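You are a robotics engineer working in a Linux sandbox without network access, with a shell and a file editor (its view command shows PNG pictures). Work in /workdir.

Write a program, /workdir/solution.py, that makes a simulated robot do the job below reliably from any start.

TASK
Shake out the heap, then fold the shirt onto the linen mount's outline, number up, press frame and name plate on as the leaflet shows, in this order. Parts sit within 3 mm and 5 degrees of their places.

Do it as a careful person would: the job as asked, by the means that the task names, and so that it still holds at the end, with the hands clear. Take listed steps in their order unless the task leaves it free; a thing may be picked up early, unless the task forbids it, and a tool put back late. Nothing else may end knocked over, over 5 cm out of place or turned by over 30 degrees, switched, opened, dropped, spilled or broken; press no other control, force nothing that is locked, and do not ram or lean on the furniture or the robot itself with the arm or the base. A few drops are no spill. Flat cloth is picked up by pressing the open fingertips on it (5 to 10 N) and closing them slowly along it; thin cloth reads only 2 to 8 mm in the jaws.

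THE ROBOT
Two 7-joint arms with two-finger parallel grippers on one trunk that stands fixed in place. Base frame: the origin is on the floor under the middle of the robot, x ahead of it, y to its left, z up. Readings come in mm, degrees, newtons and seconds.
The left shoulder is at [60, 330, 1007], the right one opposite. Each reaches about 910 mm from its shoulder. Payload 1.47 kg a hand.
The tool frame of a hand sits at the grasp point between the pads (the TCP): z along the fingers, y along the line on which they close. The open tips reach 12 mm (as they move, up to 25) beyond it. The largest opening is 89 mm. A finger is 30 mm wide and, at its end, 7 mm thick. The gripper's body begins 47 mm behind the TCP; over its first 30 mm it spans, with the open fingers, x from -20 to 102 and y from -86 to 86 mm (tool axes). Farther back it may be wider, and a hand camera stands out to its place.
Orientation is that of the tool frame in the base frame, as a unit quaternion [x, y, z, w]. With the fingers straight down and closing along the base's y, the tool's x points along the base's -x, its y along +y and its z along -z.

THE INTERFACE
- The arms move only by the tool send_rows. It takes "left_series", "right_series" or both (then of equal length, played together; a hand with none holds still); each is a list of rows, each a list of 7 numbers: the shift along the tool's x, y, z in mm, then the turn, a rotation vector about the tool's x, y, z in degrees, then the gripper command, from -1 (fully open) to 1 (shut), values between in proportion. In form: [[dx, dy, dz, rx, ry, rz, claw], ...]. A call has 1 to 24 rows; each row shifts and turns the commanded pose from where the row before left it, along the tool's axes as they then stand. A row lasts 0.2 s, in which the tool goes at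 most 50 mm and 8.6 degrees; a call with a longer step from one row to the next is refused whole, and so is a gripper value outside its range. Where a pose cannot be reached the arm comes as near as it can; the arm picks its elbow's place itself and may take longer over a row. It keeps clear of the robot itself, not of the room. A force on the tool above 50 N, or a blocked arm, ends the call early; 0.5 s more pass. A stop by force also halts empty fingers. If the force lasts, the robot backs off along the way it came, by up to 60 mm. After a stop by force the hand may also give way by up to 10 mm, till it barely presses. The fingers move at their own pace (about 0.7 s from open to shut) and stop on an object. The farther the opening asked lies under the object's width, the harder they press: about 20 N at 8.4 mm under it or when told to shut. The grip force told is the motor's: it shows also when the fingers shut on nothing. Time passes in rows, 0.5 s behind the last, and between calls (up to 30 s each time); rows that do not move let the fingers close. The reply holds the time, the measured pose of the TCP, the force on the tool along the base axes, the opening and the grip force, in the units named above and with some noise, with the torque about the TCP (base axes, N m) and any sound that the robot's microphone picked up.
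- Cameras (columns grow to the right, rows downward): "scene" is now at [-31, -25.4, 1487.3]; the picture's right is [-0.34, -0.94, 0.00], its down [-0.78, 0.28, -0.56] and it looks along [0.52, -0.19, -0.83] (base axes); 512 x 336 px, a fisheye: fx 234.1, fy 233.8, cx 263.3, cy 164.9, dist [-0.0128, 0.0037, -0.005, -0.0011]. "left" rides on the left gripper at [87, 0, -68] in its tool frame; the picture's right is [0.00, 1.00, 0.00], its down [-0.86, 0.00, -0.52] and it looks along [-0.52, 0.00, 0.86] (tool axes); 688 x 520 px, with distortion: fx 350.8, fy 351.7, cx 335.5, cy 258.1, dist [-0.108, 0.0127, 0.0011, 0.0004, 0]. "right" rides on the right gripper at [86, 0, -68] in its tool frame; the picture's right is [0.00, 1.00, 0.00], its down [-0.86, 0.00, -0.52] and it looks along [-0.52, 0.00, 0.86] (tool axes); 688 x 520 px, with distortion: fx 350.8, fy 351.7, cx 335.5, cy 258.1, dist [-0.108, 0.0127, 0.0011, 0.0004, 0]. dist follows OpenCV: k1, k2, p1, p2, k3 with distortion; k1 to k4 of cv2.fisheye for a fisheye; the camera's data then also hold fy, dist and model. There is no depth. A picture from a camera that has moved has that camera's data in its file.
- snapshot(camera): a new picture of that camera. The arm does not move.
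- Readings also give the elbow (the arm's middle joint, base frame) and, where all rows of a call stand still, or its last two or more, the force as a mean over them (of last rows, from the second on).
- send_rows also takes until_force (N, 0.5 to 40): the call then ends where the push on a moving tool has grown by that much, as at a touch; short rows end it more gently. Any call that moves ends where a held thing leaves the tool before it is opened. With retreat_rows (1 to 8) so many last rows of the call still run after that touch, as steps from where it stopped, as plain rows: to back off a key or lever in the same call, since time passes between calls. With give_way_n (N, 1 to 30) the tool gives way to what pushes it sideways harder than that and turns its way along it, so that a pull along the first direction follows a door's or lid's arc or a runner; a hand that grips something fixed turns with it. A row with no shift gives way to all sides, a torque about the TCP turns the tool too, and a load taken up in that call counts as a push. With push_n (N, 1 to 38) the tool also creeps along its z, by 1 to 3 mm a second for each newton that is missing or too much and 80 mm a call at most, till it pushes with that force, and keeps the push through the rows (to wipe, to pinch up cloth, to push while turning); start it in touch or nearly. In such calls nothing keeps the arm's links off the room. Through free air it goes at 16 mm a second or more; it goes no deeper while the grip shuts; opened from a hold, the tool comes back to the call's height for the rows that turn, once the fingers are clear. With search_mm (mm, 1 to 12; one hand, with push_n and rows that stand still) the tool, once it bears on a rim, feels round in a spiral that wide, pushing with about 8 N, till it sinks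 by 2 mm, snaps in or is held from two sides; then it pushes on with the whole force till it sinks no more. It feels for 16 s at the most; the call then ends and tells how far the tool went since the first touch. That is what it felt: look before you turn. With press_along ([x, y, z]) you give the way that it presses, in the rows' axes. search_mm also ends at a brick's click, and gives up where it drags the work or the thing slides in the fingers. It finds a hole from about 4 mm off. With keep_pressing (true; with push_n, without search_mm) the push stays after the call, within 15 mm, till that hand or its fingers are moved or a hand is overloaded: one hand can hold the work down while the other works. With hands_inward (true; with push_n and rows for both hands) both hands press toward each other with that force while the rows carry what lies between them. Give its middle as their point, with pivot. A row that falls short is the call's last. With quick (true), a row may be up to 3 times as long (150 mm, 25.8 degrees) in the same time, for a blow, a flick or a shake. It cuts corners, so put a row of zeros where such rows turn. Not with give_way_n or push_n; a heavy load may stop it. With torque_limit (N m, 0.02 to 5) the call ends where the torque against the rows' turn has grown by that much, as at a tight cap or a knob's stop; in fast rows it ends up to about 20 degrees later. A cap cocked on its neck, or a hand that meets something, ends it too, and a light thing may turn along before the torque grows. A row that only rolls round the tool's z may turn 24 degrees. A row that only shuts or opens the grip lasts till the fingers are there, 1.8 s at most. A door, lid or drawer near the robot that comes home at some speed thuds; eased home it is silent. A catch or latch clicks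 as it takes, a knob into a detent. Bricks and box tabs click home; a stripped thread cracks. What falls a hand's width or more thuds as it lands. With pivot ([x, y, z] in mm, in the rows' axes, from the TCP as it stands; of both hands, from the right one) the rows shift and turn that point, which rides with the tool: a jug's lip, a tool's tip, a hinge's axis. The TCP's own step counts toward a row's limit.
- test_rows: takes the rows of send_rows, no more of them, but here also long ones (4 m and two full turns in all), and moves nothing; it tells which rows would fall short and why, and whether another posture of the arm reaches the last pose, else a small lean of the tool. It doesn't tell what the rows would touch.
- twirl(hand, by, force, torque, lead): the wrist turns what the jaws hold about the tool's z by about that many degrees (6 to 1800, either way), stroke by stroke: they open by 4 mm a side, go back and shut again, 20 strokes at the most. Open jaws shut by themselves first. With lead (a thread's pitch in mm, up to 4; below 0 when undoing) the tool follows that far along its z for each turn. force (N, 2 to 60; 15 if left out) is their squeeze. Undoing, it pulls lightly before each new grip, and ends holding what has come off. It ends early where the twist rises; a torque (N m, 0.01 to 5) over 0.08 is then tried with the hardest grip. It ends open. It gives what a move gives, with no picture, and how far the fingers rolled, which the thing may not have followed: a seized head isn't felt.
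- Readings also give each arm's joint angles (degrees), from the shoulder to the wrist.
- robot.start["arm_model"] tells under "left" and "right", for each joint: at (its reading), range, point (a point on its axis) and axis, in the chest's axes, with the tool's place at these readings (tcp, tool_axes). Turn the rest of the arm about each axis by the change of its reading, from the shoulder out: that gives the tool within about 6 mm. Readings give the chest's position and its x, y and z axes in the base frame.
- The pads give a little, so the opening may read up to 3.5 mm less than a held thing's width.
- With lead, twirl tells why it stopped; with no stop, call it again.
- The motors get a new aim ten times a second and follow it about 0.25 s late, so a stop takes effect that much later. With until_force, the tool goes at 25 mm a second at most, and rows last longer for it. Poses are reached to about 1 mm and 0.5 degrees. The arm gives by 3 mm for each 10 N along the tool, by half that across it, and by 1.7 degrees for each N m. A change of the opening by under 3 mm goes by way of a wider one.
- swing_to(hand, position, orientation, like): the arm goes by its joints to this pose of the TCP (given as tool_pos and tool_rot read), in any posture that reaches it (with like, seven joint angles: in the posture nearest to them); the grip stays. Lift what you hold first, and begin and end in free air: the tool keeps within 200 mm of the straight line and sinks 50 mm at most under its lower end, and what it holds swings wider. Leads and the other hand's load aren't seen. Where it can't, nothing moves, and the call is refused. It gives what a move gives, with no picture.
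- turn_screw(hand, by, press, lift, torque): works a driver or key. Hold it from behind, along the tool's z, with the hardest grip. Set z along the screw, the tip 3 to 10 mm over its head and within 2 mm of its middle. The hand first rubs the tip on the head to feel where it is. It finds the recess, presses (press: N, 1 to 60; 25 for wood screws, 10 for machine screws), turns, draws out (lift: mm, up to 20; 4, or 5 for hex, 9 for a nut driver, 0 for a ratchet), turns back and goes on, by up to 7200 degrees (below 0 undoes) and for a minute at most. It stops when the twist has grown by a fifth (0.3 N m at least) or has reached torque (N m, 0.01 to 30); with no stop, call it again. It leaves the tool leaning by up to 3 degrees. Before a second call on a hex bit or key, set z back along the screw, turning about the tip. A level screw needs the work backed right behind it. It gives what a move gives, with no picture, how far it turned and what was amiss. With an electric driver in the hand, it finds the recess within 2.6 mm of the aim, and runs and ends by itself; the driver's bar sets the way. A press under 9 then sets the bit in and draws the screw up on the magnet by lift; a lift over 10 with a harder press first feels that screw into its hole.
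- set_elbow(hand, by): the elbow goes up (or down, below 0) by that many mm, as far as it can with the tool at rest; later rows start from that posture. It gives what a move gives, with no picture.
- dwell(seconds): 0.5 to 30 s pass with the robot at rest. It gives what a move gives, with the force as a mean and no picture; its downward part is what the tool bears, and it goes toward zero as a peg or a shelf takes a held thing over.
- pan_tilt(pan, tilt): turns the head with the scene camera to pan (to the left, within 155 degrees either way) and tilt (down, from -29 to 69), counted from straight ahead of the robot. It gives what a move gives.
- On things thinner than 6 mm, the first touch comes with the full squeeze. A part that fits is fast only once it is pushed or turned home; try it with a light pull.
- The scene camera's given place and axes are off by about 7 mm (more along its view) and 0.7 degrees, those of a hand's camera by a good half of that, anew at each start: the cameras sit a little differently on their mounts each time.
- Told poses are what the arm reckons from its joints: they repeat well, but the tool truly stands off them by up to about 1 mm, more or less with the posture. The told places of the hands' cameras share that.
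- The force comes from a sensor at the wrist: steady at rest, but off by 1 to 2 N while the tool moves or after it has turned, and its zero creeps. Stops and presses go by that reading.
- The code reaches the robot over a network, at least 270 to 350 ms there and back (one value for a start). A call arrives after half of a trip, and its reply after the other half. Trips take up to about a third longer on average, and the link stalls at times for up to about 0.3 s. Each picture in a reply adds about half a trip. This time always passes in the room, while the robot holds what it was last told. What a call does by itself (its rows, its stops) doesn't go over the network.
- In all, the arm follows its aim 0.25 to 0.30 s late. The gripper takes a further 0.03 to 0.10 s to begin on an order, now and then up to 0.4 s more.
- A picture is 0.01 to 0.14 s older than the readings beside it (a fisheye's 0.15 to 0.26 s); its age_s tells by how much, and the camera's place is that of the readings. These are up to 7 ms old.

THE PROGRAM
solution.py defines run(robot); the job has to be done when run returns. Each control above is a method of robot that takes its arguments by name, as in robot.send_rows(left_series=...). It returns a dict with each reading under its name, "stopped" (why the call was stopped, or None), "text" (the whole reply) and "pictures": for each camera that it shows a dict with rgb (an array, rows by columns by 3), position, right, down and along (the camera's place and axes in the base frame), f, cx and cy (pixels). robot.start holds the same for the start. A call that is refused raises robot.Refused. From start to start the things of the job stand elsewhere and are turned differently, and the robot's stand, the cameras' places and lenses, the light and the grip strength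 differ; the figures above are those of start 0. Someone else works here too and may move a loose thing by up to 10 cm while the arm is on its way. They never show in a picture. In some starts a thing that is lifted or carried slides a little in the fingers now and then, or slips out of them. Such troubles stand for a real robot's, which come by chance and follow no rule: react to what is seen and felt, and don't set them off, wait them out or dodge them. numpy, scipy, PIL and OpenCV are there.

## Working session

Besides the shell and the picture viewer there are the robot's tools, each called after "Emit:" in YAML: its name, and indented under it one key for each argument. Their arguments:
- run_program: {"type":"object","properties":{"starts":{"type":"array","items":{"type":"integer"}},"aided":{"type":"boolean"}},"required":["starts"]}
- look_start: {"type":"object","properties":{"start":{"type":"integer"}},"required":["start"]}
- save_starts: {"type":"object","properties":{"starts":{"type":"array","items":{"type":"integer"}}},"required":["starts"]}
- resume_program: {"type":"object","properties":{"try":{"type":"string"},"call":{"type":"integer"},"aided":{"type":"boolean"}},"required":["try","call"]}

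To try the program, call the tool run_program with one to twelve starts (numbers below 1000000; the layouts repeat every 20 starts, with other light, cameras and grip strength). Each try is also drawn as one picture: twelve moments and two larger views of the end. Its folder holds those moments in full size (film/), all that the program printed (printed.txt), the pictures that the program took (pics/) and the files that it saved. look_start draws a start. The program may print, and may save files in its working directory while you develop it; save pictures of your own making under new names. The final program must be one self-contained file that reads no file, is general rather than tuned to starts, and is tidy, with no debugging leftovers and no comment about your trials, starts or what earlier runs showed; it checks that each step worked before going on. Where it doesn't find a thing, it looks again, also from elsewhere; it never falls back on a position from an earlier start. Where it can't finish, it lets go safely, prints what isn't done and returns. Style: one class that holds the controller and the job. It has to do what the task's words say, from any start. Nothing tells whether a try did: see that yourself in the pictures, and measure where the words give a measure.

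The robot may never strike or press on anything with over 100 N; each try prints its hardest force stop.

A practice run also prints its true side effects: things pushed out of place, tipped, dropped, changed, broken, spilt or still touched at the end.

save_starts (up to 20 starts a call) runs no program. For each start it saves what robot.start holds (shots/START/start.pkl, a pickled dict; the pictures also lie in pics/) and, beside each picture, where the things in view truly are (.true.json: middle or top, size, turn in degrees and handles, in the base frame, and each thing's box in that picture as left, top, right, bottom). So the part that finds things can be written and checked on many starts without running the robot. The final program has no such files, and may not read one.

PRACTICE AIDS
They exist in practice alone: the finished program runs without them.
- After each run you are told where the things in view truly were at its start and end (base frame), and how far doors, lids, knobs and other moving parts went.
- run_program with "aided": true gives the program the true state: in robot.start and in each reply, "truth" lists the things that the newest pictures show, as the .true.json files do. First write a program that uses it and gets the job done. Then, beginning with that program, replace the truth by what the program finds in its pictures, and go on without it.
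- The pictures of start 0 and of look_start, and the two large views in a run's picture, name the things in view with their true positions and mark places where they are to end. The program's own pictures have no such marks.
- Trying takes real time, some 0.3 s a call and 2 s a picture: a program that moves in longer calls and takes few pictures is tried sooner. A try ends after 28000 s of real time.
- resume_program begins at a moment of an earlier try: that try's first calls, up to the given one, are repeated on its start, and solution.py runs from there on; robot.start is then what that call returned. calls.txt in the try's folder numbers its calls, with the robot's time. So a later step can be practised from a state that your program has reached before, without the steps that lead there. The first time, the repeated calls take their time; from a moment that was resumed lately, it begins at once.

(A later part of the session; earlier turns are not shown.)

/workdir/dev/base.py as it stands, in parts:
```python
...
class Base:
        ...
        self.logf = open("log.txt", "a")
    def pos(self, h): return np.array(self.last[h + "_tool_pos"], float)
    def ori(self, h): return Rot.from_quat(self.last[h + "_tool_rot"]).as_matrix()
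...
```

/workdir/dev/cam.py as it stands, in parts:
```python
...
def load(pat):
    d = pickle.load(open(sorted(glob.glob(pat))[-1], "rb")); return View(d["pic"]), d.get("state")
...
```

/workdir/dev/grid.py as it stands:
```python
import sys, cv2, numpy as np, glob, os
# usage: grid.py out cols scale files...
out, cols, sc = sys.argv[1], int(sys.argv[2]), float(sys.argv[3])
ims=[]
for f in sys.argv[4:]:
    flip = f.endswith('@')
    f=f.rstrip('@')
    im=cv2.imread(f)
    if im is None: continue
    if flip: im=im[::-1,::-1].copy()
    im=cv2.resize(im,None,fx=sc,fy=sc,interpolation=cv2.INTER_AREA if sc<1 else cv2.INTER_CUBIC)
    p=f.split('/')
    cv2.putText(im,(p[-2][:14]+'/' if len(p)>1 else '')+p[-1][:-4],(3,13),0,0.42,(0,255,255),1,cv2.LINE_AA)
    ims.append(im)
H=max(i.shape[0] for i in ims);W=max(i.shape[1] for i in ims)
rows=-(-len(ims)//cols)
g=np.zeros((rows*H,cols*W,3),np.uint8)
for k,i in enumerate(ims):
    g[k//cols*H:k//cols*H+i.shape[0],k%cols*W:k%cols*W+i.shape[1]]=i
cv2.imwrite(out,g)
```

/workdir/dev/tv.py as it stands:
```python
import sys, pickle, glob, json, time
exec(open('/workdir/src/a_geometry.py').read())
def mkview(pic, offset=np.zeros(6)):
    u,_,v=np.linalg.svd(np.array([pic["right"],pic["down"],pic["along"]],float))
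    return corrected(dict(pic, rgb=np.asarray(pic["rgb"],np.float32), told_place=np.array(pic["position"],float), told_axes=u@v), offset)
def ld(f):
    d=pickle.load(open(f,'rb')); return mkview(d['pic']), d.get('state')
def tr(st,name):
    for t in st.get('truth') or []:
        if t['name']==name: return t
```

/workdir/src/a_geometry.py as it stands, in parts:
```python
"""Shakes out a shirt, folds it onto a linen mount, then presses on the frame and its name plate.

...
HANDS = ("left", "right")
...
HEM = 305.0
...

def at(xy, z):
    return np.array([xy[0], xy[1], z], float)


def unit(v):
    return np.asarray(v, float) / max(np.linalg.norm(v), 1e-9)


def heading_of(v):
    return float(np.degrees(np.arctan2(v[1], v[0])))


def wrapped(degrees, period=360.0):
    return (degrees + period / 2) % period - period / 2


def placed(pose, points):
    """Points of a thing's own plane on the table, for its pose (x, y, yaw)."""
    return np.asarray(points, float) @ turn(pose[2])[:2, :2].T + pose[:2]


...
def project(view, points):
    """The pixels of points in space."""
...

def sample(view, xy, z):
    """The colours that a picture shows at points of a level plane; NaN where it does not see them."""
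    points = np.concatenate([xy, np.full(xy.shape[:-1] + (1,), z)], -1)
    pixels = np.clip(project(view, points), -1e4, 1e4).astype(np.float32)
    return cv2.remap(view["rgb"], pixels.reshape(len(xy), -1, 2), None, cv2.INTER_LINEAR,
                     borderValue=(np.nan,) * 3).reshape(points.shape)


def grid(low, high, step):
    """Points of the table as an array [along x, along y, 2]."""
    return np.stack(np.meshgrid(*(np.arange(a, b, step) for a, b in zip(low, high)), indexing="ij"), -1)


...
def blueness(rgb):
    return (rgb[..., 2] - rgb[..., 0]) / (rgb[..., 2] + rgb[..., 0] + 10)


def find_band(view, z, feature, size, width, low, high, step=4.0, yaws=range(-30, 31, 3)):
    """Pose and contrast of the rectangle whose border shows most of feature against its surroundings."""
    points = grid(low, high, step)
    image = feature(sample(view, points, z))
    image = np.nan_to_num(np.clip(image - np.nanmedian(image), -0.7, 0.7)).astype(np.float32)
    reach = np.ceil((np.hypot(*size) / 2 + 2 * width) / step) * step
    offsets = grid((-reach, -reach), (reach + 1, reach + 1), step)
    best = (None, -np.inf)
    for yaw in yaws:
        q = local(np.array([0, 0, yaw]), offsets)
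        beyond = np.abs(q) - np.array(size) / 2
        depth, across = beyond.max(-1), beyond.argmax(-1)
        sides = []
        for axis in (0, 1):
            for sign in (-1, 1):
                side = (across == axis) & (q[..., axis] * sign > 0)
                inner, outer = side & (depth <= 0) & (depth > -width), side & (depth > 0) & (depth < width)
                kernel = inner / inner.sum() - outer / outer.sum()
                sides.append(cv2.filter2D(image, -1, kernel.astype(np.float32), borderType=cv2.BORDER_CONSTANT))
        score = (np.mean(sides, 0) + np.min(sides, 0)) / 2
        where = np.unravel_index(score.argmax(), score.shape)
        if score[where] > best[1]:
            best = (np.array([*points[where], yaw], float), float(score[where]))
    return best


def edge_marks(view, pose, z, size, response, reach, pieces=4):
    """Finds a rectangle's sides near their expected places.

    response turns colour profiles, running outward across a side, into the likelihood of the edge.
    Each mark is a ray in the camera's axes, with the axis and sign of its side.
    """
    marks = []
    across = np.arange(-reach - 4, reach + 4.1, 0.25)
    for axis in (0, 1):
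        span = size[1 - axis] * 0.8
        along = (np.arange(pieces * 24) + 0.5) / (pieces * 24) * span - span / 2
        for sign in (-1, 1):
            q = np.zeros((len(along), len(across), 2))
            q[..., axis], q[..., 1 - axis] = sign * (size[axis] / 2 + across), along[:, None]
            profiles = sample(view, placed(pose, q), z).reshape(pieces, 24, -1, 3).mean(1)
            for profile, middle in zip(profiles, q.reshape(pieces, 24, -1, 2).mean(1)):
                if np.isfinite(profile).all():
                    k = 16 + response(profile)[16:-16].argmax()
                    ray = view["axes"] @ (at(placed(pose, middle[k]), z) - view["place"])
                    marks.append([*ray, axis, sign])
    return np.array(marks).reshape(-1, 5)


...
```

View /tmp/a.png

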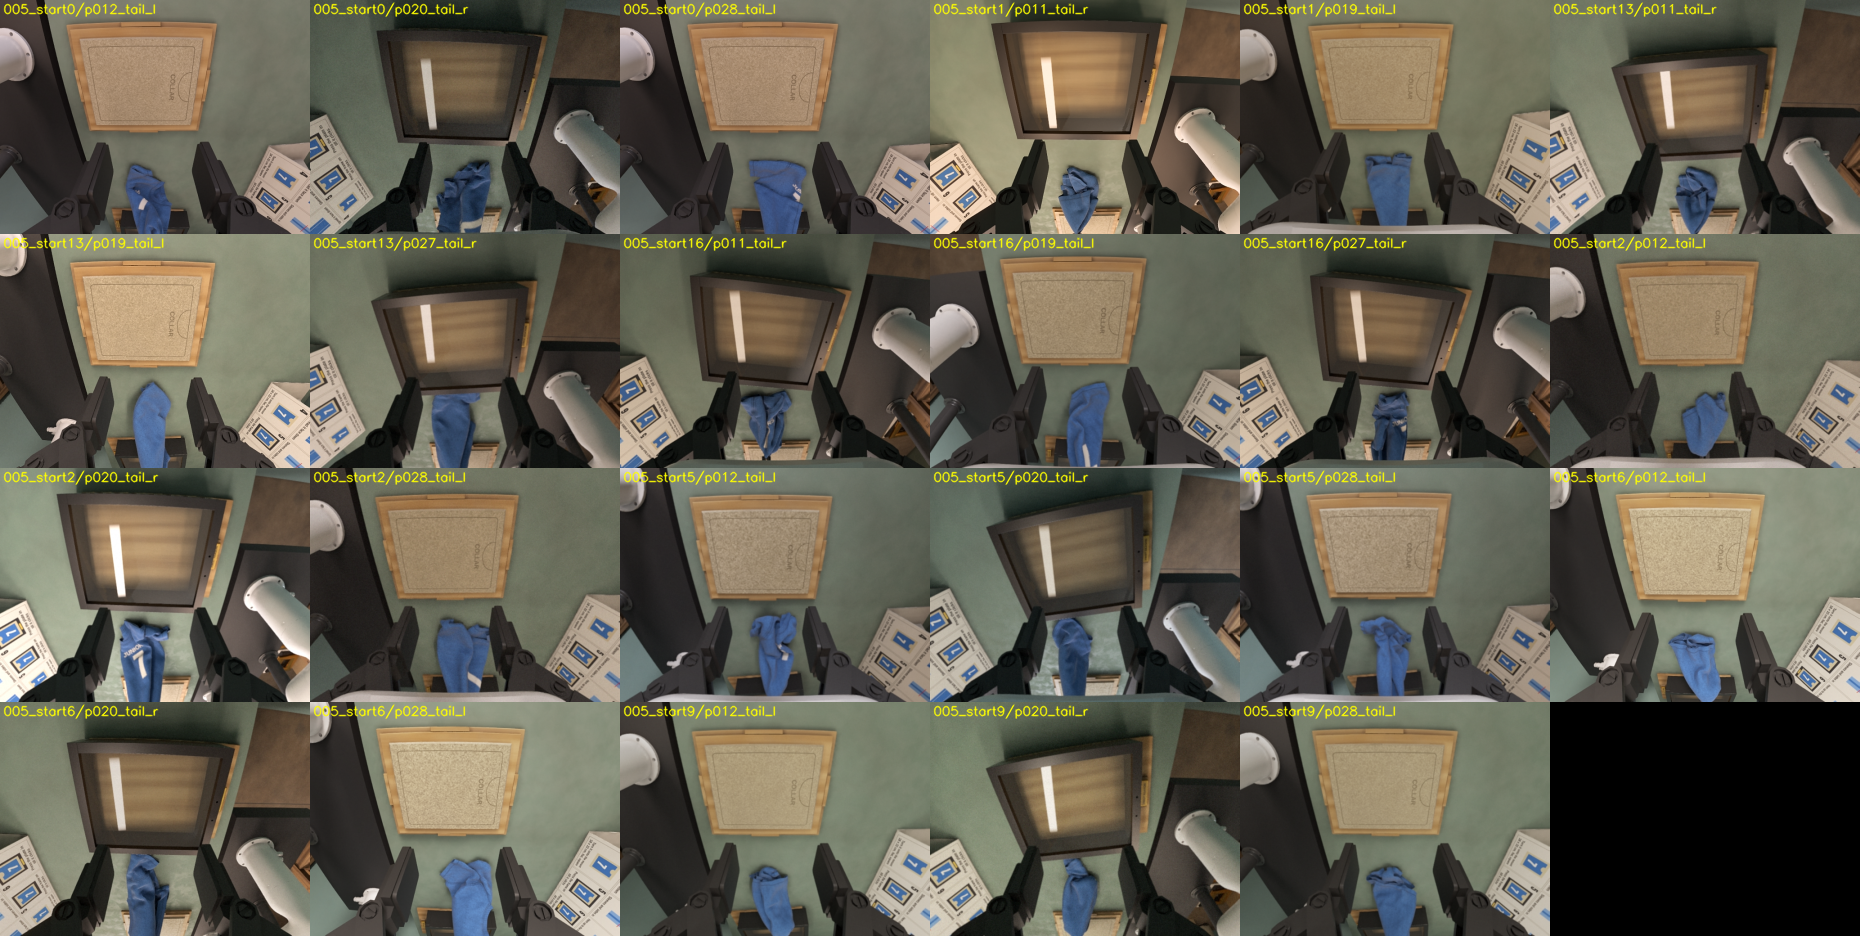

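View /tmp/b.png

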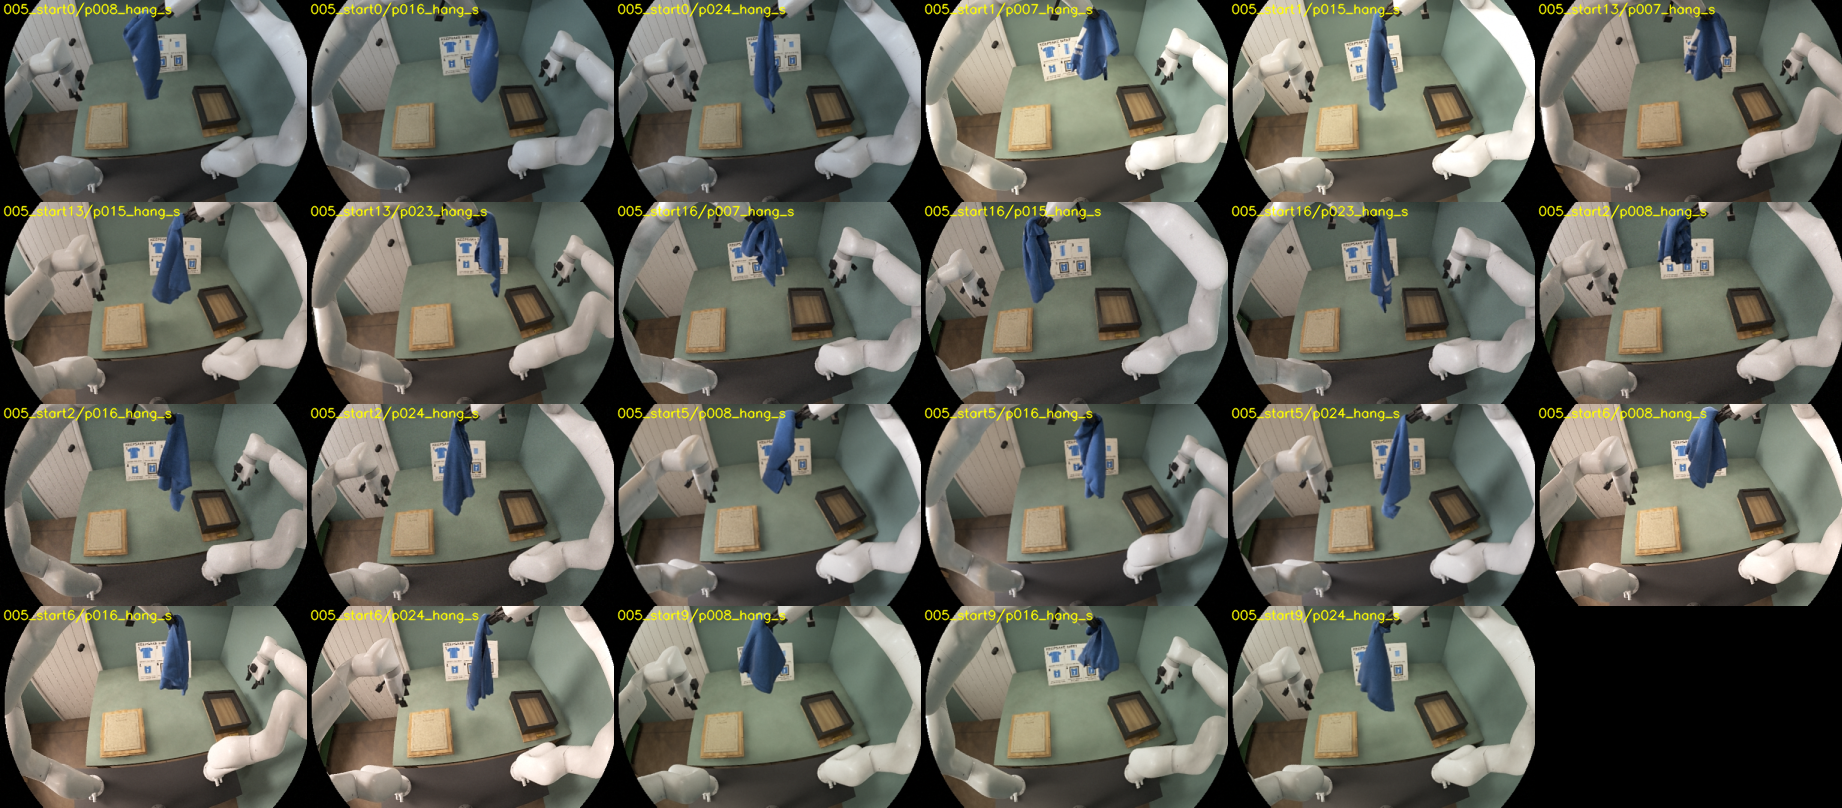

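```bash
cd /workdir; python3 - <<'E'
s=open('src/a_geometry.py').read()
s=s.replace('''def at(xy, z):
    return np.array([xy[0], xy[1], z], float)
''','''def at(xy, z):
    """Points of the table's plane, raised to z."""
    xy = np.asarray(xy, float)[..., :2]
    return np.concatenate([xy, np.broadcast_to(z, xy.shape[:-1])[..., None]], -1)
''')
s=s.replace('''def sample(view, xy, z):
    """The colours that a picture shows at points of a level plane; NaN where it does not see them."""
    points = np.concatenate([xy, np.full(xy.shape[:-1] + (1,), z)], -1)
    pixels = np.clip(project(view, points), -1e4, 1e4).astype(np.float32)
    return cv2.remap(view["rgb"], pixels.reshape(len(xy), -1, 2), None, cv2.INTER_LINEAR,''','''def sample(view, points):
    """The colours that a picture shows at points in space; NaN where it does not see them."""
    pixels = np.clip(project(view, points), -1e4, 1e4).astype(np.float32)
    return cv2.remap(view["rgb"], pixels.reshape(len(points), -1, 2), None, cv2.INTER_LINEAR,''')
s=s.replace("sample(view, points, z)","sample(view, at(points, z))").replace("sample(view, placed(pose, q), z)","sample(view, at(placed(pose, q), z))")
s=s.replace("return (rgb[..., 2] - rgb[..., 0]) / (rgb[..., 2] + rgb[..., 0] + 10)","return np.log((rgb[..., 2] + 8) / (rgb[..., 1] + 8))")
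open('src/a_geometry.py','w').write(s)
E
cat > src/b_cloth.py <<'E'


def disc(radius):
    return cv2.getStructuringElement(cv2.MORPH_ELLIPSE, (2 * radius + 1, 2 * radius + 1))


def cloth_masks(colours, cell):
    """The largest blue patch with its print filled in, and that print; cell is a pixel's size."""
    colours = cv2.GaussianBlur(colours, (0, 0), 0.8)
    blue = cv2.morphologyEx((blueness(colours) > 0.12).astype(np.uint8), cv2.MORPH_OPEN, disc(1))
    labels, count = ndimage.label(cv2.morphologyEx(blue, cv2.MORPH_CLOSE, disc(round(9 / cell))))
    if count == 0:
        return labels > 0, labels > 0
    cloth = ndimage.binary_fill_holes(labels == 1 + np.bincount(labels.ravel())[1:].argmax())
    inner = cv2.erode(cloth.astype(np.uint8), disc(round(6 / cell))) > 0
    red = colours[..., 0]
    return cloth, inner & (red > 1.9 * np.nanmedian(red[cloth])) & (blueness(colours) < 0.15)


def border(mask, points):
    """The edge of a patch as points 2 mm apart, running anticlockwise."""
    cells = max(cv2.findContours(mask.astype(np.uint8), cv2.RETR_EXTERNAL, cv2.CHAIN_APPROX_NONE)[0], key=len)[:, 0]
    line = ndimage.gaussian_filter1d(points[cells[:, 1], cells[:, 0]], 1.0, axis=0, mode="wrap")
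    if cv2.contourArea(line.astype(np.float32), oriented=True) < 0:
        line = line[::-1]
    line = np.vstack([line, line[:1]])
    run = np.concatenate([[0], np.cumsum(np.linalg.norm(np.diff(line, axis=0), axis=1))])
    return np.stack([np.interp(np.arange(0, run[-1], 2.0), run, c) for c in line.T], -1)


def bends(edge, arm):
    """How far the edge turns at each point, between chords of that length, and the way into the cloth there."""
    before, after = (np.roll(edge, k * round(arm / 2), 0) - edge for k in (1, -1))
    first, second = (np.degrees(np.arctan2(v[:, 1], v[:, 0])) for v in (-before, after))
    bend = wrapped(second - first)
    inward = np.radians(first + bend / 2 + 90)
    return bend, np.stack([np.cos(inward), np.sin(inward)], -1)


def corners(edge, arm=36, least=45):
    """Indices of the edge's outward corners."""
    bend = bends(edge, arm)[0]
    return np.flatnonzero((bend > least) & (bend == ndimage.maximum_filter1d(bend, 25, mode="wrap")))


def spot_at(edge, index, depth=16):
    """A place to pinch, just inside the edge."""
    return edge[index] + depth * bends(edge, 30)[1][index]


def tip(edge, distance):
    """Index of the point that is both far out, by the given distances, and sharp."""
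    return int((distance + 0.3 * np.minimum(bends(edge, 30)[0], 110)).argmax())


def straightness(edge, start, count):
    """How far a stretch of the edge strays from its chord, and the chord."""
    piece = edge[(start + np.arange(count + 1)) % len(edge)]
    chord = piece[-1] - piece[0]
    return np.abs((piece - piece[0]) @ unit([-chord[1], chord[0]])).max(), chord


def find_hem(edge):
    """Indices of the hem's two corners, the cloth lying left of the way from the first to the second, or None."""
    best, found = np.inf, None
    for first in corners(edge):
        for second in corners(edge):
            stray, chord = straightness(edge, first, (second - first) % len(edge))
            short = HEM - np.linalg.norm(chord)
            if stray > 18 or not -25 < short < 45:
                continue
            sides = [straightness(edge, first - 70, 70), straightness(edge, second, 70)]
            bend = [wrapped(k * (heading_of(side) - heading_of(chord))) for k, (_, side) in zip((-1, 1), sides)]
            faults = sorted(2 * side_stray + abs(b - 90) for (side_stray, _), b in zip(sides, bend))
            fault = stray + abs(short) / 2 + faults[0] + faults[1] / 4
            if faults[0] < 35 and 60 < min(bend) and max(bend) < 150 and fault < best:
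                best, found = fault, (first, second)
    return found
E
cat >> dev/tv.py <<'E'
exec(open('/workdir/src/b_cloth.py').read())
def shirt(st):
    t=tr(st,'blue team shirt'); return None if t is None else np.array(t['own_corners']+[t['neck']])
def topimg(col):
    return np.ascontiguousarray(np.nan_to_num(col)[::-1,::-1,::-1].astype(np.uint8))
def pix(P,xy,cell=2.0):
    return (int(round((P[-1,-1,1]-xy[1])/cell)),int(round((P[-1,-1,0]-xy[0])/cell)))
def sheet(ims,out,cols):
    H=max(i.shape[0] for i in ims);W=max(i.shape[1] for i in ims)
    g=np.zeros((-(-len(ims)//cols)*H,cols*W,3),np.uint8)
    for k,i in enumerate(ims): g[k//cols*H:k//cols*H+i.shape[0],k%cols*W:k%cols*W+i.shape[1]]=i
    cv2.imwrite(out,g)
E
cat > /tmp/t.py <<'E'
exec(open('/workdir/dev/tv.py').read())
ims=[]
for f in sorted(glob.glob('runs/005_start*/p*_laid_s.pkl'))+sorted(glob.glob('runs/005_start*/p*_dtail_s.pkl'))[1::2]+sorted(glob.glob('runs/005_start*/p004_start_s.pkl'))[:5]:
    v,st=ld(f); my=tr(st,'linen mount')['centre'][1]
    P=grid((170,my-355-380),(766,my-355+380),2.0); col=sample(v,at(P,743))
    t0=time.time()
    cl,pr=cloth_masks(col,2.0); e=border(cl,P); h=find_hem(e)
    im=topimg(col)
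    for p in e: cv2.circle(im,pix(P,p),0,(0,255,255))
    for k in corners(e): cv2.circle(im,pix(P,e[k]),3,(0,0,255)); cv2.circle(im,pix(P,spot_at(e,k)),1,(0,0,255))
    if h: cv2.line(im,pix(P,e[h[0]]),pix(P,e[h[1]]),(255,0,255),2)
    for k,c in enumerate(shirt(st)): cv2.putText(im,'hhssn'[k],pix(P,c),0,0.4,(255,255,255))
    cv2.putText(im,f[9:-4]+f' A{cl.sum()*4/100:.0f} p{pr.sum()*4}',(2,12),0,0.4,(0,255,0)); ims.append(im)
sheet(ims,'/tmp/a.png',5)
print(time.time()-t0)
for f in sorted(glob.glob('runs/005_start*/p*_hang_s.pkl')):
    v,st=ld(f); h=max(HANDS,key=lambda h:st[h+'_tool_pos'][2]); p=np.array(st[h+'_tool_pos'])
    G=grid((p[1]-150,760),(p[1]+150,p[2]),3.0); pts=np.concatenate([np.full(G.shape[:2]+(1,),p[0]),G],-1)
    cl,pr=cloth_masks(sample(v,pts),3.0)
    print(f[9:], round(p[2]-G[cl][:,1].min()), round(p[2]-shirt(st)[:,2].min()), pr.sum()*9)
E
python3 /tmp/t.py
```

```text
0.14209818840026855Traceback (most recent call last):
  File "/tmp/t.py", line 17, in <module>
    v,st=ld(f); h=max(HANDS,key=lambda h:st[h+'_tool_pos'][2]); p=np.array(st[h+'_tool_pos'])
                  ~~~^^^^^^^^^^^^^^^^^^^^^^^^^^^^^^^^^^^^^^^^^
  File "/tmp/t.py", line 17, in <lambda>
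    v,st=ld(f); h=max(HANDS,key=lambda h:st[h+'_tool_pos'][2]); p=np.array(st[h+'_tool_pos'])
                                         ~~^^^^^^^^^^^^^^^
KeyError: 'left_tool_pos'
```

View /tmp/a.png

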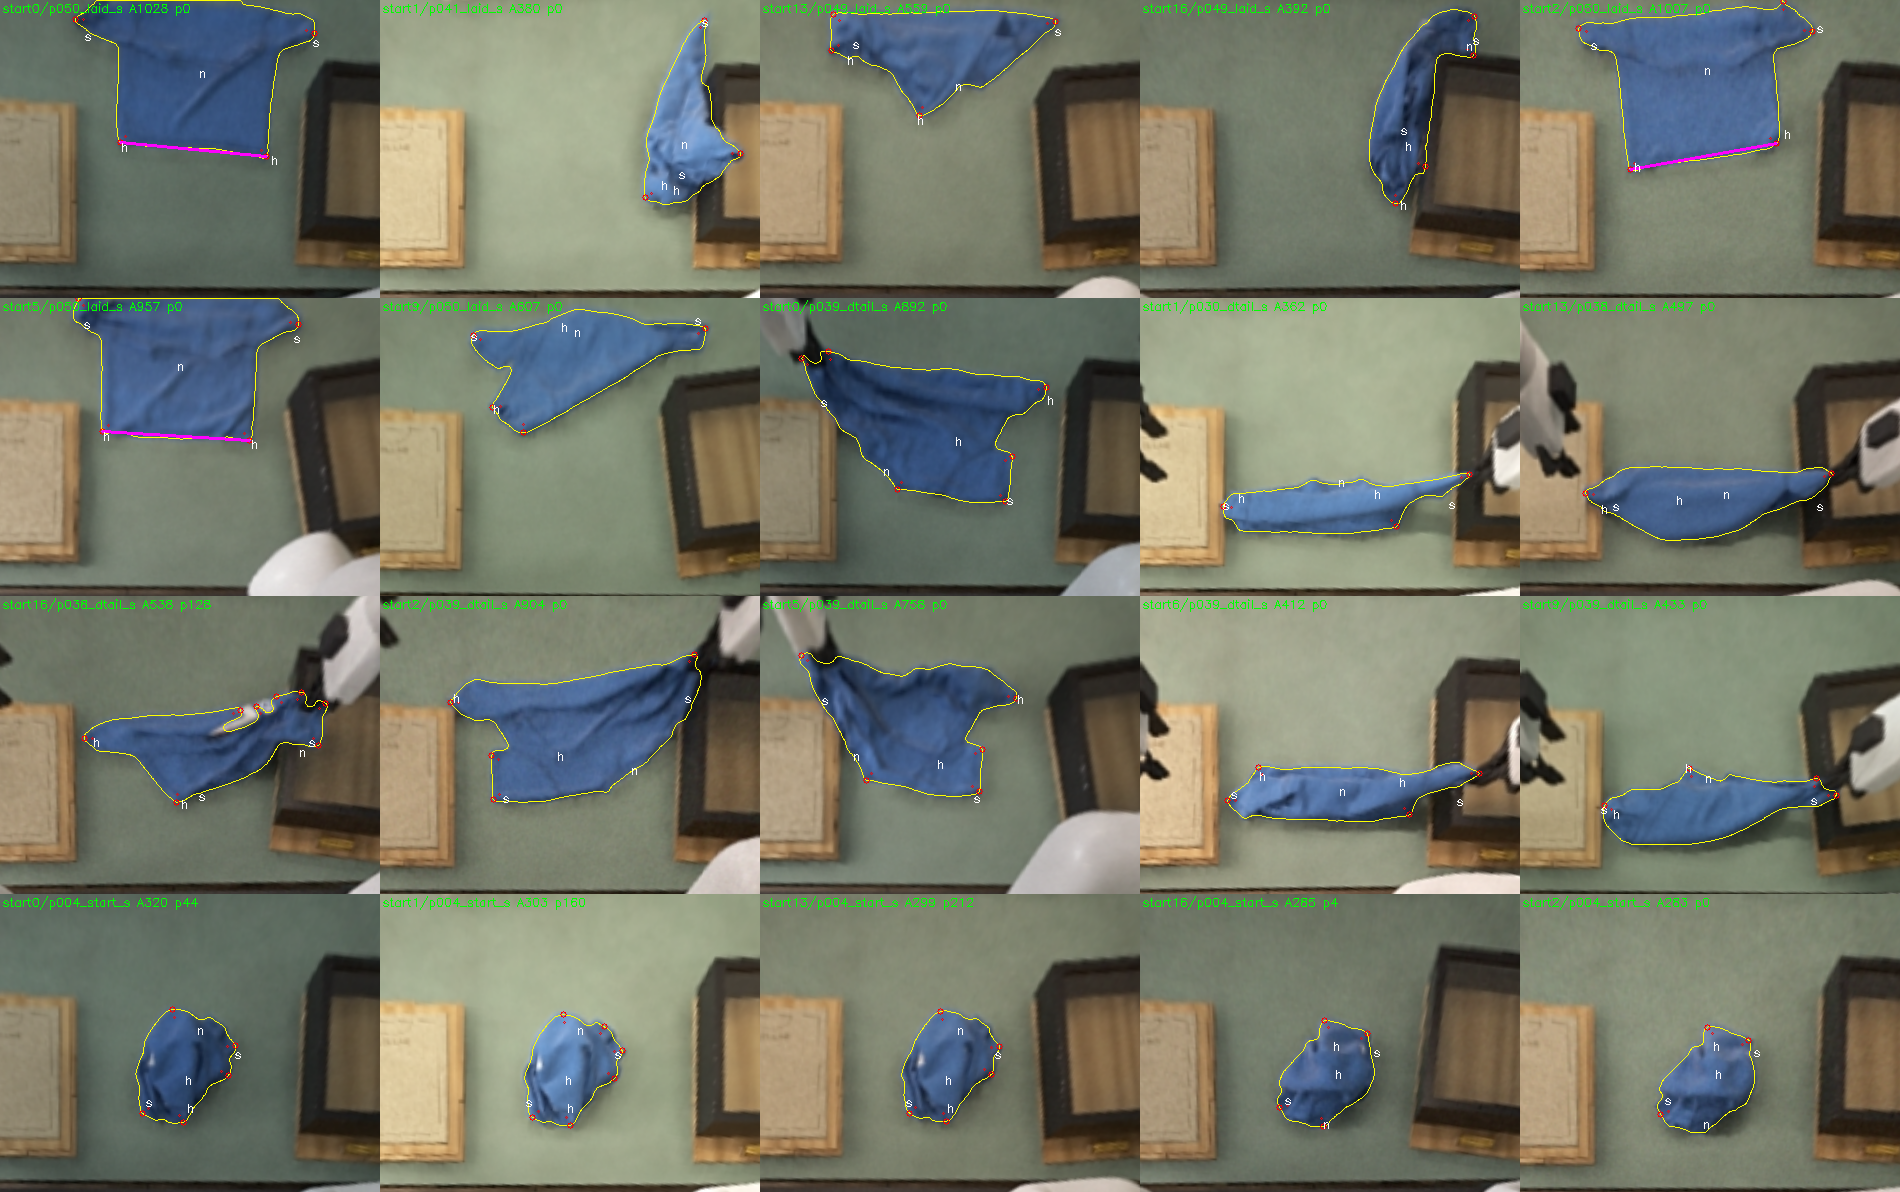

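```bash
cd /workdir; cat > /tmp/t.py <<'E'
exec(open('/workdir/dev/tv.py').read())
for f in sorted(glob.glob('runs/005_start*/p*_hang_s.pkl')):
    v,st=ld(f); c=shirt(st); p=np.array([420,c[:,1].mean(),1360])
    G=grid((p[1]-150,760),(p[1]+150,p[2]),3.0); pts=np.concatenate([np.full(G.shape[:2]+(1,),p[0]),G],-1)
    cl,pr=cloth_masks(sample(v,pts),3.0)
    print(f[9:], round(p[2]-G[cl][:,1].min()), round(p[2]-shirt(st)[:,2].min()), pr.sum()*9)
for s in range(20):
    T={t['name']:t for t in json.load(open(f'shots/{s}/pics/000_scene.true.json'))['things']}
    m=T['linen mount']['centre']; fr=T.get('glazed box frame')
    if fr:
        pose=np.array([*fr['centre'][:2],fr['yaw']+90]); q=placed(pose,[[146,126],[-146,126]])
        print(s,m[1],pose,'frame left far/near',(m[1]-136-q[:,1]).round(), T['blue team shirt']['centre'])
E
python3 /tmp/t.py
```

```text
start0/p008_hang_s.pkl 435 384 18
start0/p016_hang_s.pkl 486 435 0
start0/p024_hang_s.pkl 573 485 63
start1/p007_hang_s.pkl 303 310 603
start1/p015_hang_s.pkl 531 482 108
start13/p007_hang_s.pkl 306 311 504
start13/p015_hang_s.pkl 471 471 432
start13/p023_hang_s.pkl 423 357 0
start16/p007_hang_s.pkl 327 276 144
start16/p015_hang_s.pkl 414 414 0
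start16/p023_hang_s.pkl 534 473 900
start2/p008_hang_s.pkl 228 252 0
start2/p016_hang_s.pkl 537 447 207
start2/p024_hang_s.pkl 540 457 414
start5/p008_hang_s.pkl 366 321 0
start5/p016_hang_s.pkl 414 425 126
start5/p024_hang_s.pkl 600 489 351
start6/p008_hang_s.pkl 330 295 54
start6/p016_hang_s.pkl 378 379 0
start6/p024_hang_s.pkl 489 481 9
start9/p008_hang_s.pkl 342 299 9
start9/p016_hang_s.pkl 273 303 90
start9/p024_hang_s.pkl 492 445 9
0 249.0 [ 412. -461.   -2.] frame left far/near [453. 443.] [399.0, -93.0, 770.0]
1 249.0 [ 415. -471.    0.] frame left far/near [458. 458.] [399.0, -93.0, 770.0]
2 249.0 [ 424. -459.   -2.] frame left far/near [451. 441.] [382.0, -118.0, 770.0]
3 249.0 [ 411. -470.    5.] frame left far/near [445. 470.] [399.0, -93.0, 770.0]
4 249.0 [ 416. -487.   -3.] frame left far/near [482. 467.] [398.0, -93.0, 770.0]
5 149.0 [ 414. -541.   10.] frame left far/near [405. 455.] [399.0, -193.0, 770.0]
6 149.0 [ 406. -532.   -2.] frame left far/near [424. 414.] [381.0, -219.0, 770.0]
7 149.0 [ 416. -560.   -2.] frame left far/near [452. 442.] [398.0, -193.0, 770.0]
8 249.0 [ 411. -479.   -3.] frame left far/near [474. 459.] [382.0, -118.0, 770.0]
9 249.0 [ 420. -423.    8.] frame left far/near [391. 432.] [382.0, -118.0, 770.0]
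10 249.0 [ 419. -470.    2.] frame left far/near [452. 462.] [381.0, -119.0, 770.0]
11 249.0 [ 407. -440.   -7.] frame left far/near [446. 410.] [382.0, -118.0, 770.0]
12 249.0 [ 410. -483.    2.] frame left far/near [465. 475.] [399.0, -93.0, 770.0]
13 149.0 [ 414. -506.    5.] frame left far/near [381. 406.] [399.0, -193.0, 770.0]
14 149.0 [ 410. -510.   -6.] frame left far/near [413. 382.] [398.0, -193.0, 770.0]
15 249.0 [ 406. -470.    2.] frame left far/near [452. 462.] [398.0, -93.0, 770.0]
16 349.0 [ 421. -324.   -7.] frame left far/near [430. 394.] [381.0, -18.0, 770.0]
17 249.0 [ 406. -473.    2.] frame left far/near [455. 465.] [398.0, -93.0, 770.0]
18 249.0 [ 409. -459.    3.] frame left far/near [439. 454.] [398.0, -93.0, 770.0]
19 149.0 [ 407. -532.   -6.] frame left far/near [435. 404.] [382.0, -218.0, 770.0]
```

```bash
cd /workdir; cat dev/e5.py; python3 - <<'E'
import pickle
st=pickle.load(open('shots/0/start.pkl','rb'))
print(st['arm_model']['left']['range'], st['arm_model']['right']['range']); print([k for k in st])
print(st['text'])
E
grep -v "^   pic" runs/006_start1/log.txt | cut -c1-200 | head -60; cat runs/005_start0/calls.txt | head -20 | cut -c1-200
```

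```text
def run(robot):
    b = Base(robot)
    PARK = {h: ([400, 330 * SIDE[h], 1150], outward(h)) for h in HANDS}
    for h in HANDS: b.swing(h, *PARK[h], like=[10, -20, 0, 110, 0, 90, 95])
    b.call("pan_tilt", pan=-8, tilt=52)
    b.snap("scene", "start")
    F = b.truth("glazed box frame"); M = b.truth("linen mount")
    fc = np.array(F["centre"]); fy = F["yaw"] + 90; mc = np.array(M["centre"])
    Rf = rot("z", fy)
    def fp(x, y, z): return fc * [1, 1, 0] + Rf @ [x, y, 0] + Z * z
    def look(h, target, dist, yaw, tilt, name):
        # the camera looks at the target; tilt 0 keeps the fingers down
        R = rot("z", yaw * SIDE[h]) @ rot("y", tilt) @ DOWN
        along = R @ [-0.42, 0, 0.907]
        p = np.array(target) - along * dist - R @ [87, 0, -68]
        b.go({h: (p, R, 89)} | FAST, tag="look"); b.snap(h, name)
    for yaw, tilt, d in ((270, 20, 380), (200, 10, 380), (130, 20, 380), (60, 0, 330)):
        look("left", mc, d, yaw, tilt, "mount")
    b.go({"left": ([400, 250, 1150], down(170))} | FAST, {"left": PARK["left"]} | FAST)
    for yaw, tilt, d in ((270, 25, 400), (200, 10, 380), (130, 20, 380), (60, 0, 330)):
        look("right", fc + Z * 30, d, yaw, tilt, "frame")
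    look("right", fp(0, 117, 823), 170, 100, 0, "rim")
    look("right", fp(-137, 0, 823), 170, 170, 10, "rim")
    look("right", fp(-174, 0, 760), 230, 100, 10, "plate")
    # feel the glass and the rim
    R = rot("z", fy) @ down(-180)
    b.go({"right": (fp(-30, 0, 930), R, 0)} | FAST, {"right": (fp(-30, 0, 852),)})
    b.go({"right": (fp(-30, 0, 815),), "step": 3}, until_force=3, tag="glass")
    b.go({"right": (fp(-30, 0, 870),)}, {"right": (fp(0, 117, 870),)}, {"right": (fp(0, 117, 856),)})
    b.go({"right": (fp(0, 117, 830),), "step": 3}, until_force=3, tag="rim")
    b.go({"right": (fp(0, 117, 880), None, 45)}, {"right": (fp(0, 117, 852),)})
    b.go({"right": (fp(0, 117, 815),), "step": 3}, until_force=3, tag="astride")
    b.go({"right": (b.aim["right"][0] + Z * 1.5,)}, {"right": (None, None, 0), "rows": 4}, dict(rows=3), tag="grip")
    b.say(b.last["right_ft_torque"])
    b.snap("right", "grip")
    z = b.aim["right"][0]
    for dz in (6, 20, 50):
        b.go({"right": (z + Z * dz,), "step": 8}, dict(rows=3), tag="lift"); b.say(b.last["right_ft_torque"])
    b.snap("scene", "lift"); b.snap("right", "lift")
    b.say(b.truth("glazed box frame"))
    b.go({"right": (z,), "step": 8}, {"right": (None, None, 45), "rows": 3}, {"right": (z + Z * 80,)}, tag="down")
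    b.snap("right", "down")
    b.say(b.last["truth"])
[[-175.0, 175.0], [-116.0, 118.0], [-175.0, 175.0], [-3.0, 181.0], [-175.0, 175.0], [-95.0, 178.0], [-175.0, 175.0]] [[-175.0, 175.0], [-116.0, 118.0], [-175.0, 175.0], [-3.0, 181.0], [-175.0, 175.0], [-95.0, 178.0], [-175.0, 175.0]]
['stopped', 'text', 'clock', 'left_tool_pos', 'left_tool_rot', 'left_force', 'left_ft_torque', 'left_finger_gap', 'left_finger_force', 'left_joint angles', 'left_elbow', 'right_tool_pos', 'right_tool_rot', 'right_force', 'right_ft_torque', 'right_finger_gap', 'right_finger_force', 'right_joint angles', 'right_elbow', 'chest position', 'chest axes', 'head pan, tilt', 'pictures', 'arm_model']
clock: 0.0
left_tool_pos: [463.0, -0.2, 1035.2]
left_tool_rot: [0.0, 1.0, 0.0, 0.001]
left_force: [0.0, 0.0, 0.0]
left_ft_torque: [0.0, 0.0, 0.0]
left_finger_gap: 89.0
left_finger_force: 0.0
left_joint angles: [24.6, 8.5, 16.1, 95.8, -2.4, 76.0, -138.9]
left_elbow: [139.1, 278.2, 1289.0]
right_tool_pos: [84.8, -622.6, 1005.2]
right_tool_rot: [0.0, 1.0, 0.0, 0.0]
right_force: [0.0, 0.0, 0.0]
right_ft_torque: [0.0, 0.0, 0.0]
right_finger_gap: 89.0
right_finger_force: 0.0
right_joint angles: [-81.9, -36.7, -2.7, 142.9, -1.7, 73.8, 96.4]
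right_elbow: [39.1, -198.9, 1273.0]
chest position: [-0.1, 0.0, 1006.9]
chest axes: [[1.0, 0.0004, 0.0], [-0.0004, 1.0, 0.0], [0.0, 0.0, 1.0]]
head pan, tilt: [-19.7, 56.3]
#1 swing t=5.4 real=6 stop=None
     l [400, 330, 1150] e[0.0, 0.2, 0.2] F[0.6, 0.0, 0.1] g88.8/0 q[3, -24, -2, 110, -1, 94, 91]
#2 swing t=8.3 real=10 stop=None
     r [400, -329, 1150] e[0.0, 0.9, -0.3] F[-0.4, -0.1, 0.6] g88.8/0 q[5, -24, -4, 110, -2, 94, 92]
#5 look t=11.6 real=14 stop=None
     l [380, 223, 1044] e[0.4, 0.4, 0.7] F[1.0, -0.6, -0.2] g88.8/0 q[9, -22, 18, 125, -12, 85, 117]
#7 look t=14.1 real=19 stop=None
     l [402, 257, 1043] e[0.1, 0.2, -0.7] F[-0.2, 0.1, 0.1] g88.8/0 q[23, -32, -6, 136, -10, 69, 41]
#9 look t=16.5 real=24 stop=None
     l [363, 269, 1044] e[-0.0, 0.2, -0.3] F[1.0, 0.0, 0.2] g88.8/0 q[41, -54, -28, 147, -14, 66, -26]
#11 look t=19.0 real=28 stop=None
     l [354, 205, 990] e[-0.1, 0.7, -0.4] F[0.3, 0.4, 0.5] g88.8/0 q[68, -39, -36, 140, -23, 74, -76]
#14 look t=24.1 real=34 stop=None
     r [415, -419, 1118] e[-0.1, 0.5, -0.4] F[-0.2, 0.2, 0.2] g88.8/0 q[1, -24, 1, 119, -25, 86, 93]
#16 look t=26.5 real=38 stop=None
     r [437, -479, 1102] e[-0.1, -0.3, 0.2] F[-0.6, 0.5, 1.2] g88.8/0 q[15, -26, -29, 119, -14, 75, 11]
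#18 look t=28.9 real=42 stop=None
     r [398, -491, 1102] e[0.1, 0.6, -0.2] F[-0.7, 0.6, 1.5] g88.8/0 q[34, -44, -49, 120, -14, 81, -58]
#20 look t=31.1 real=46 stop=None
     r [390, -426, 1049] e[0.5, 0.1, 0.4] F[0.1, 0.2, 0.4] g88.8/0 q[52, -46, -47, 126, -32, 89, -104]
#22 look t=33.0 real=49 stop=None
     r [412, -370, 909] e[-0.1, -0.9, 0.2] F[-0.4, 0.4, 1.0] g88.8/0 q[51, -30, -54, 144, -28, 59, -63]
#24 look t=36.1 real=54 stop=None
     r [249, -476, 905] e[0.8, 0.1, -0.3] F[-1.0, 0.3, 1.2] g88.8/0 q[-3, -68, -41, 168, -35, 67, -23]
#26 look t=39.3 real=59 stop=None
     r [239, -486, 900] e[0.5, -0.2, 0.1] F[-0.5, 0.5, 1.2] g88.8/0 q[16, -71, -56, 158, -42, 83, -84]
#29 glass t=44.7 real=66 stop=stopped in row 8 (right hand): the force on the tool changed by as much as was asked; the commanded pose now lies on the row's line, as far along as the tool got
     r [384, -471, 836] e[-0.7, 0.4, 20.5] F[-0.8, 0.0, 0.9] g0.0/19 q[31, -16, -56, 150, -21, 40, -8]
     stopped in row 8 (right hand): the force on the tool changed by as much as was asked; the commanded pose now lies on the row's line, as far along as the tool got
#31 rim t=48.8 real=72 stop=stopped in row 5 (right hand): the force on the tool changed by as much as was asked; the commanded pose now lies on the row's line, as far along as the tool got
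     r [416, -354, 847] e[1.5, -0.2, 17.1] F[0.0, -0.1, 0.4] g0.0/18 q[37, -13, -41, 149, -14, 41, 6]
     stopped in row 5 (right hand): the force on the tool changed by as much as was asked; the commanded pose now lies on the row's line, as far along as the tool got
#33 astride t=52.6 real=77 stop=stopped in row 8 (right hand): the force on the tool changed by as much as was asked; the commanded pose now lies on the row's line, as far along as the tool got
     r [414, -354, 835] e[-0.7, -0.2, 19.6] F[-0.2, 0.1, 0.6] g44.9/0 q[36, -11, -41, 150, -12, 39, 5]
     stopped in row 8 (right hand): the force on the tool changed by as much as was asked; the commanded pose now lies on the row's line, as far along as the tool got
#34 grip t=55.5 real=83 stop=None
     r [415, -355, 836] e[0.4, -0.5, 0.4] F[0.3, -1.6, 2.4] g17.9/25 q[36, -12, -41, 150, -12, 39, 6]
[-0.15, -0.17, -0.29]
#36 lift t=57.9 real=89 stop=None
     r [414, -354, 841] e[0.0, -0.2, -1.4] F[-0.5, 0.0, -4.0] g17.9/26 q[36, -12, -41, 150, -12, 40, 6]
[0.25, 0.01, -0.12]
#37 lift t=59.9 real=93 stop=None
     r [415, -354, 857] e[0.4, -0.1, 0.7] F[0.4, 0.3, -3.3] g18.4/25 q[35, -15, -40, 149, -14, 44, 6]
[0.21, 0.23, -0.02]
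#38 lift t=62.3 real=98 stop=None
     r [414, -354, 887] e[0.2, 0.1, 0.7] F[-0.2, 0.4, -3.5] g19.6/25 q[34, -19, -37, 147, -15, 50, 8]
[0.23, 0.1, -0.12]
{'name': 'glazed box frame', 'centre': [415.0, -462.0, 812.0], 'size': [252.0, 292.0, 72.0], 'yaw': -90.0, 'tilt': 12, 'foot_top_z': [751.0, 873.0]}
#41 down t=67.2 real=108 stop=None
     r [414, -354, 916] e[-0.5, -0.2, 0.3] F[0.1, 0.0, 0.2] g44.9/0 q[34, -23, -36, 144, -16, 56, 9]
[{'name': 'blue team shirt', 'centre': [399.0, -93.0, 770.0], 'corners': [[291.0, -92.0, 751.0], [439.0, -207.0, 748.0], [495.0, -137.0, 742.0], [385.0, -5.0, 749.0]], 'top_z': 838.0, 'own_corners': [
1 5.5 s swing_to
2 8.4 s swing_to
3 9.9 s pan_tilt
4 10.3 s snapshot
5 12.6 s send_rows
6 16.5 s send_rows
7 20.6 s send_rows
8 20.9 s snapshot
9 21.4 s snapshot
10 24.5 s send_rows
11 24.8 s snapshot
12 25.3 s snapshot
13 27.9 s send_rows
14 31.6 s send_rows
15 36.8 s send_rows
16 37.1 s snapshot
17 37.6 s snapshot
18 40.5 s send_rows
19 40.8 s snapshot
20 41.3 s snapshot
```

```bash
cd /workdir; ls runs/006_start1; python3 dev/grid.py /tmp/a.png 5 0.5 runs/006_start1/p*_[lr].png
```

```text
calls.txt
film
film.png
log.txt
p004_start_s.pkl
p004_start_s.png
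p006_mount_l.pkl
p006_mount_l.png
p008_mount_l.pkl
p008_mount_l.png
p010_mount_l.pkl
p010_mount_l.png
p012_mount_l.pkl
p012_mount_l.png
p015_frame_r.pkl
p015_frame_r.png
p017_frame_r.pkl
p017_frame_r.png
p019_frame_r.pkl
p019_frame_r.png
p021_frame_r.pkl
p021_frame_r.png
p023_rim_r.pkl
p023_rim_r.png
p025_rim_r.pkl
p025_rim_r.png
p027_plate_r.pkl
p027_plate_r.png
p035_grip_r.pkl
p035_grip_r.png
p039_lift_s.pkl
p039_lift_s.png
p040_lift_r.pkl
p040_lift_r.png
p042_down_r.pkl
p042_down_r.png
pics
printed.txt
solution.py
```

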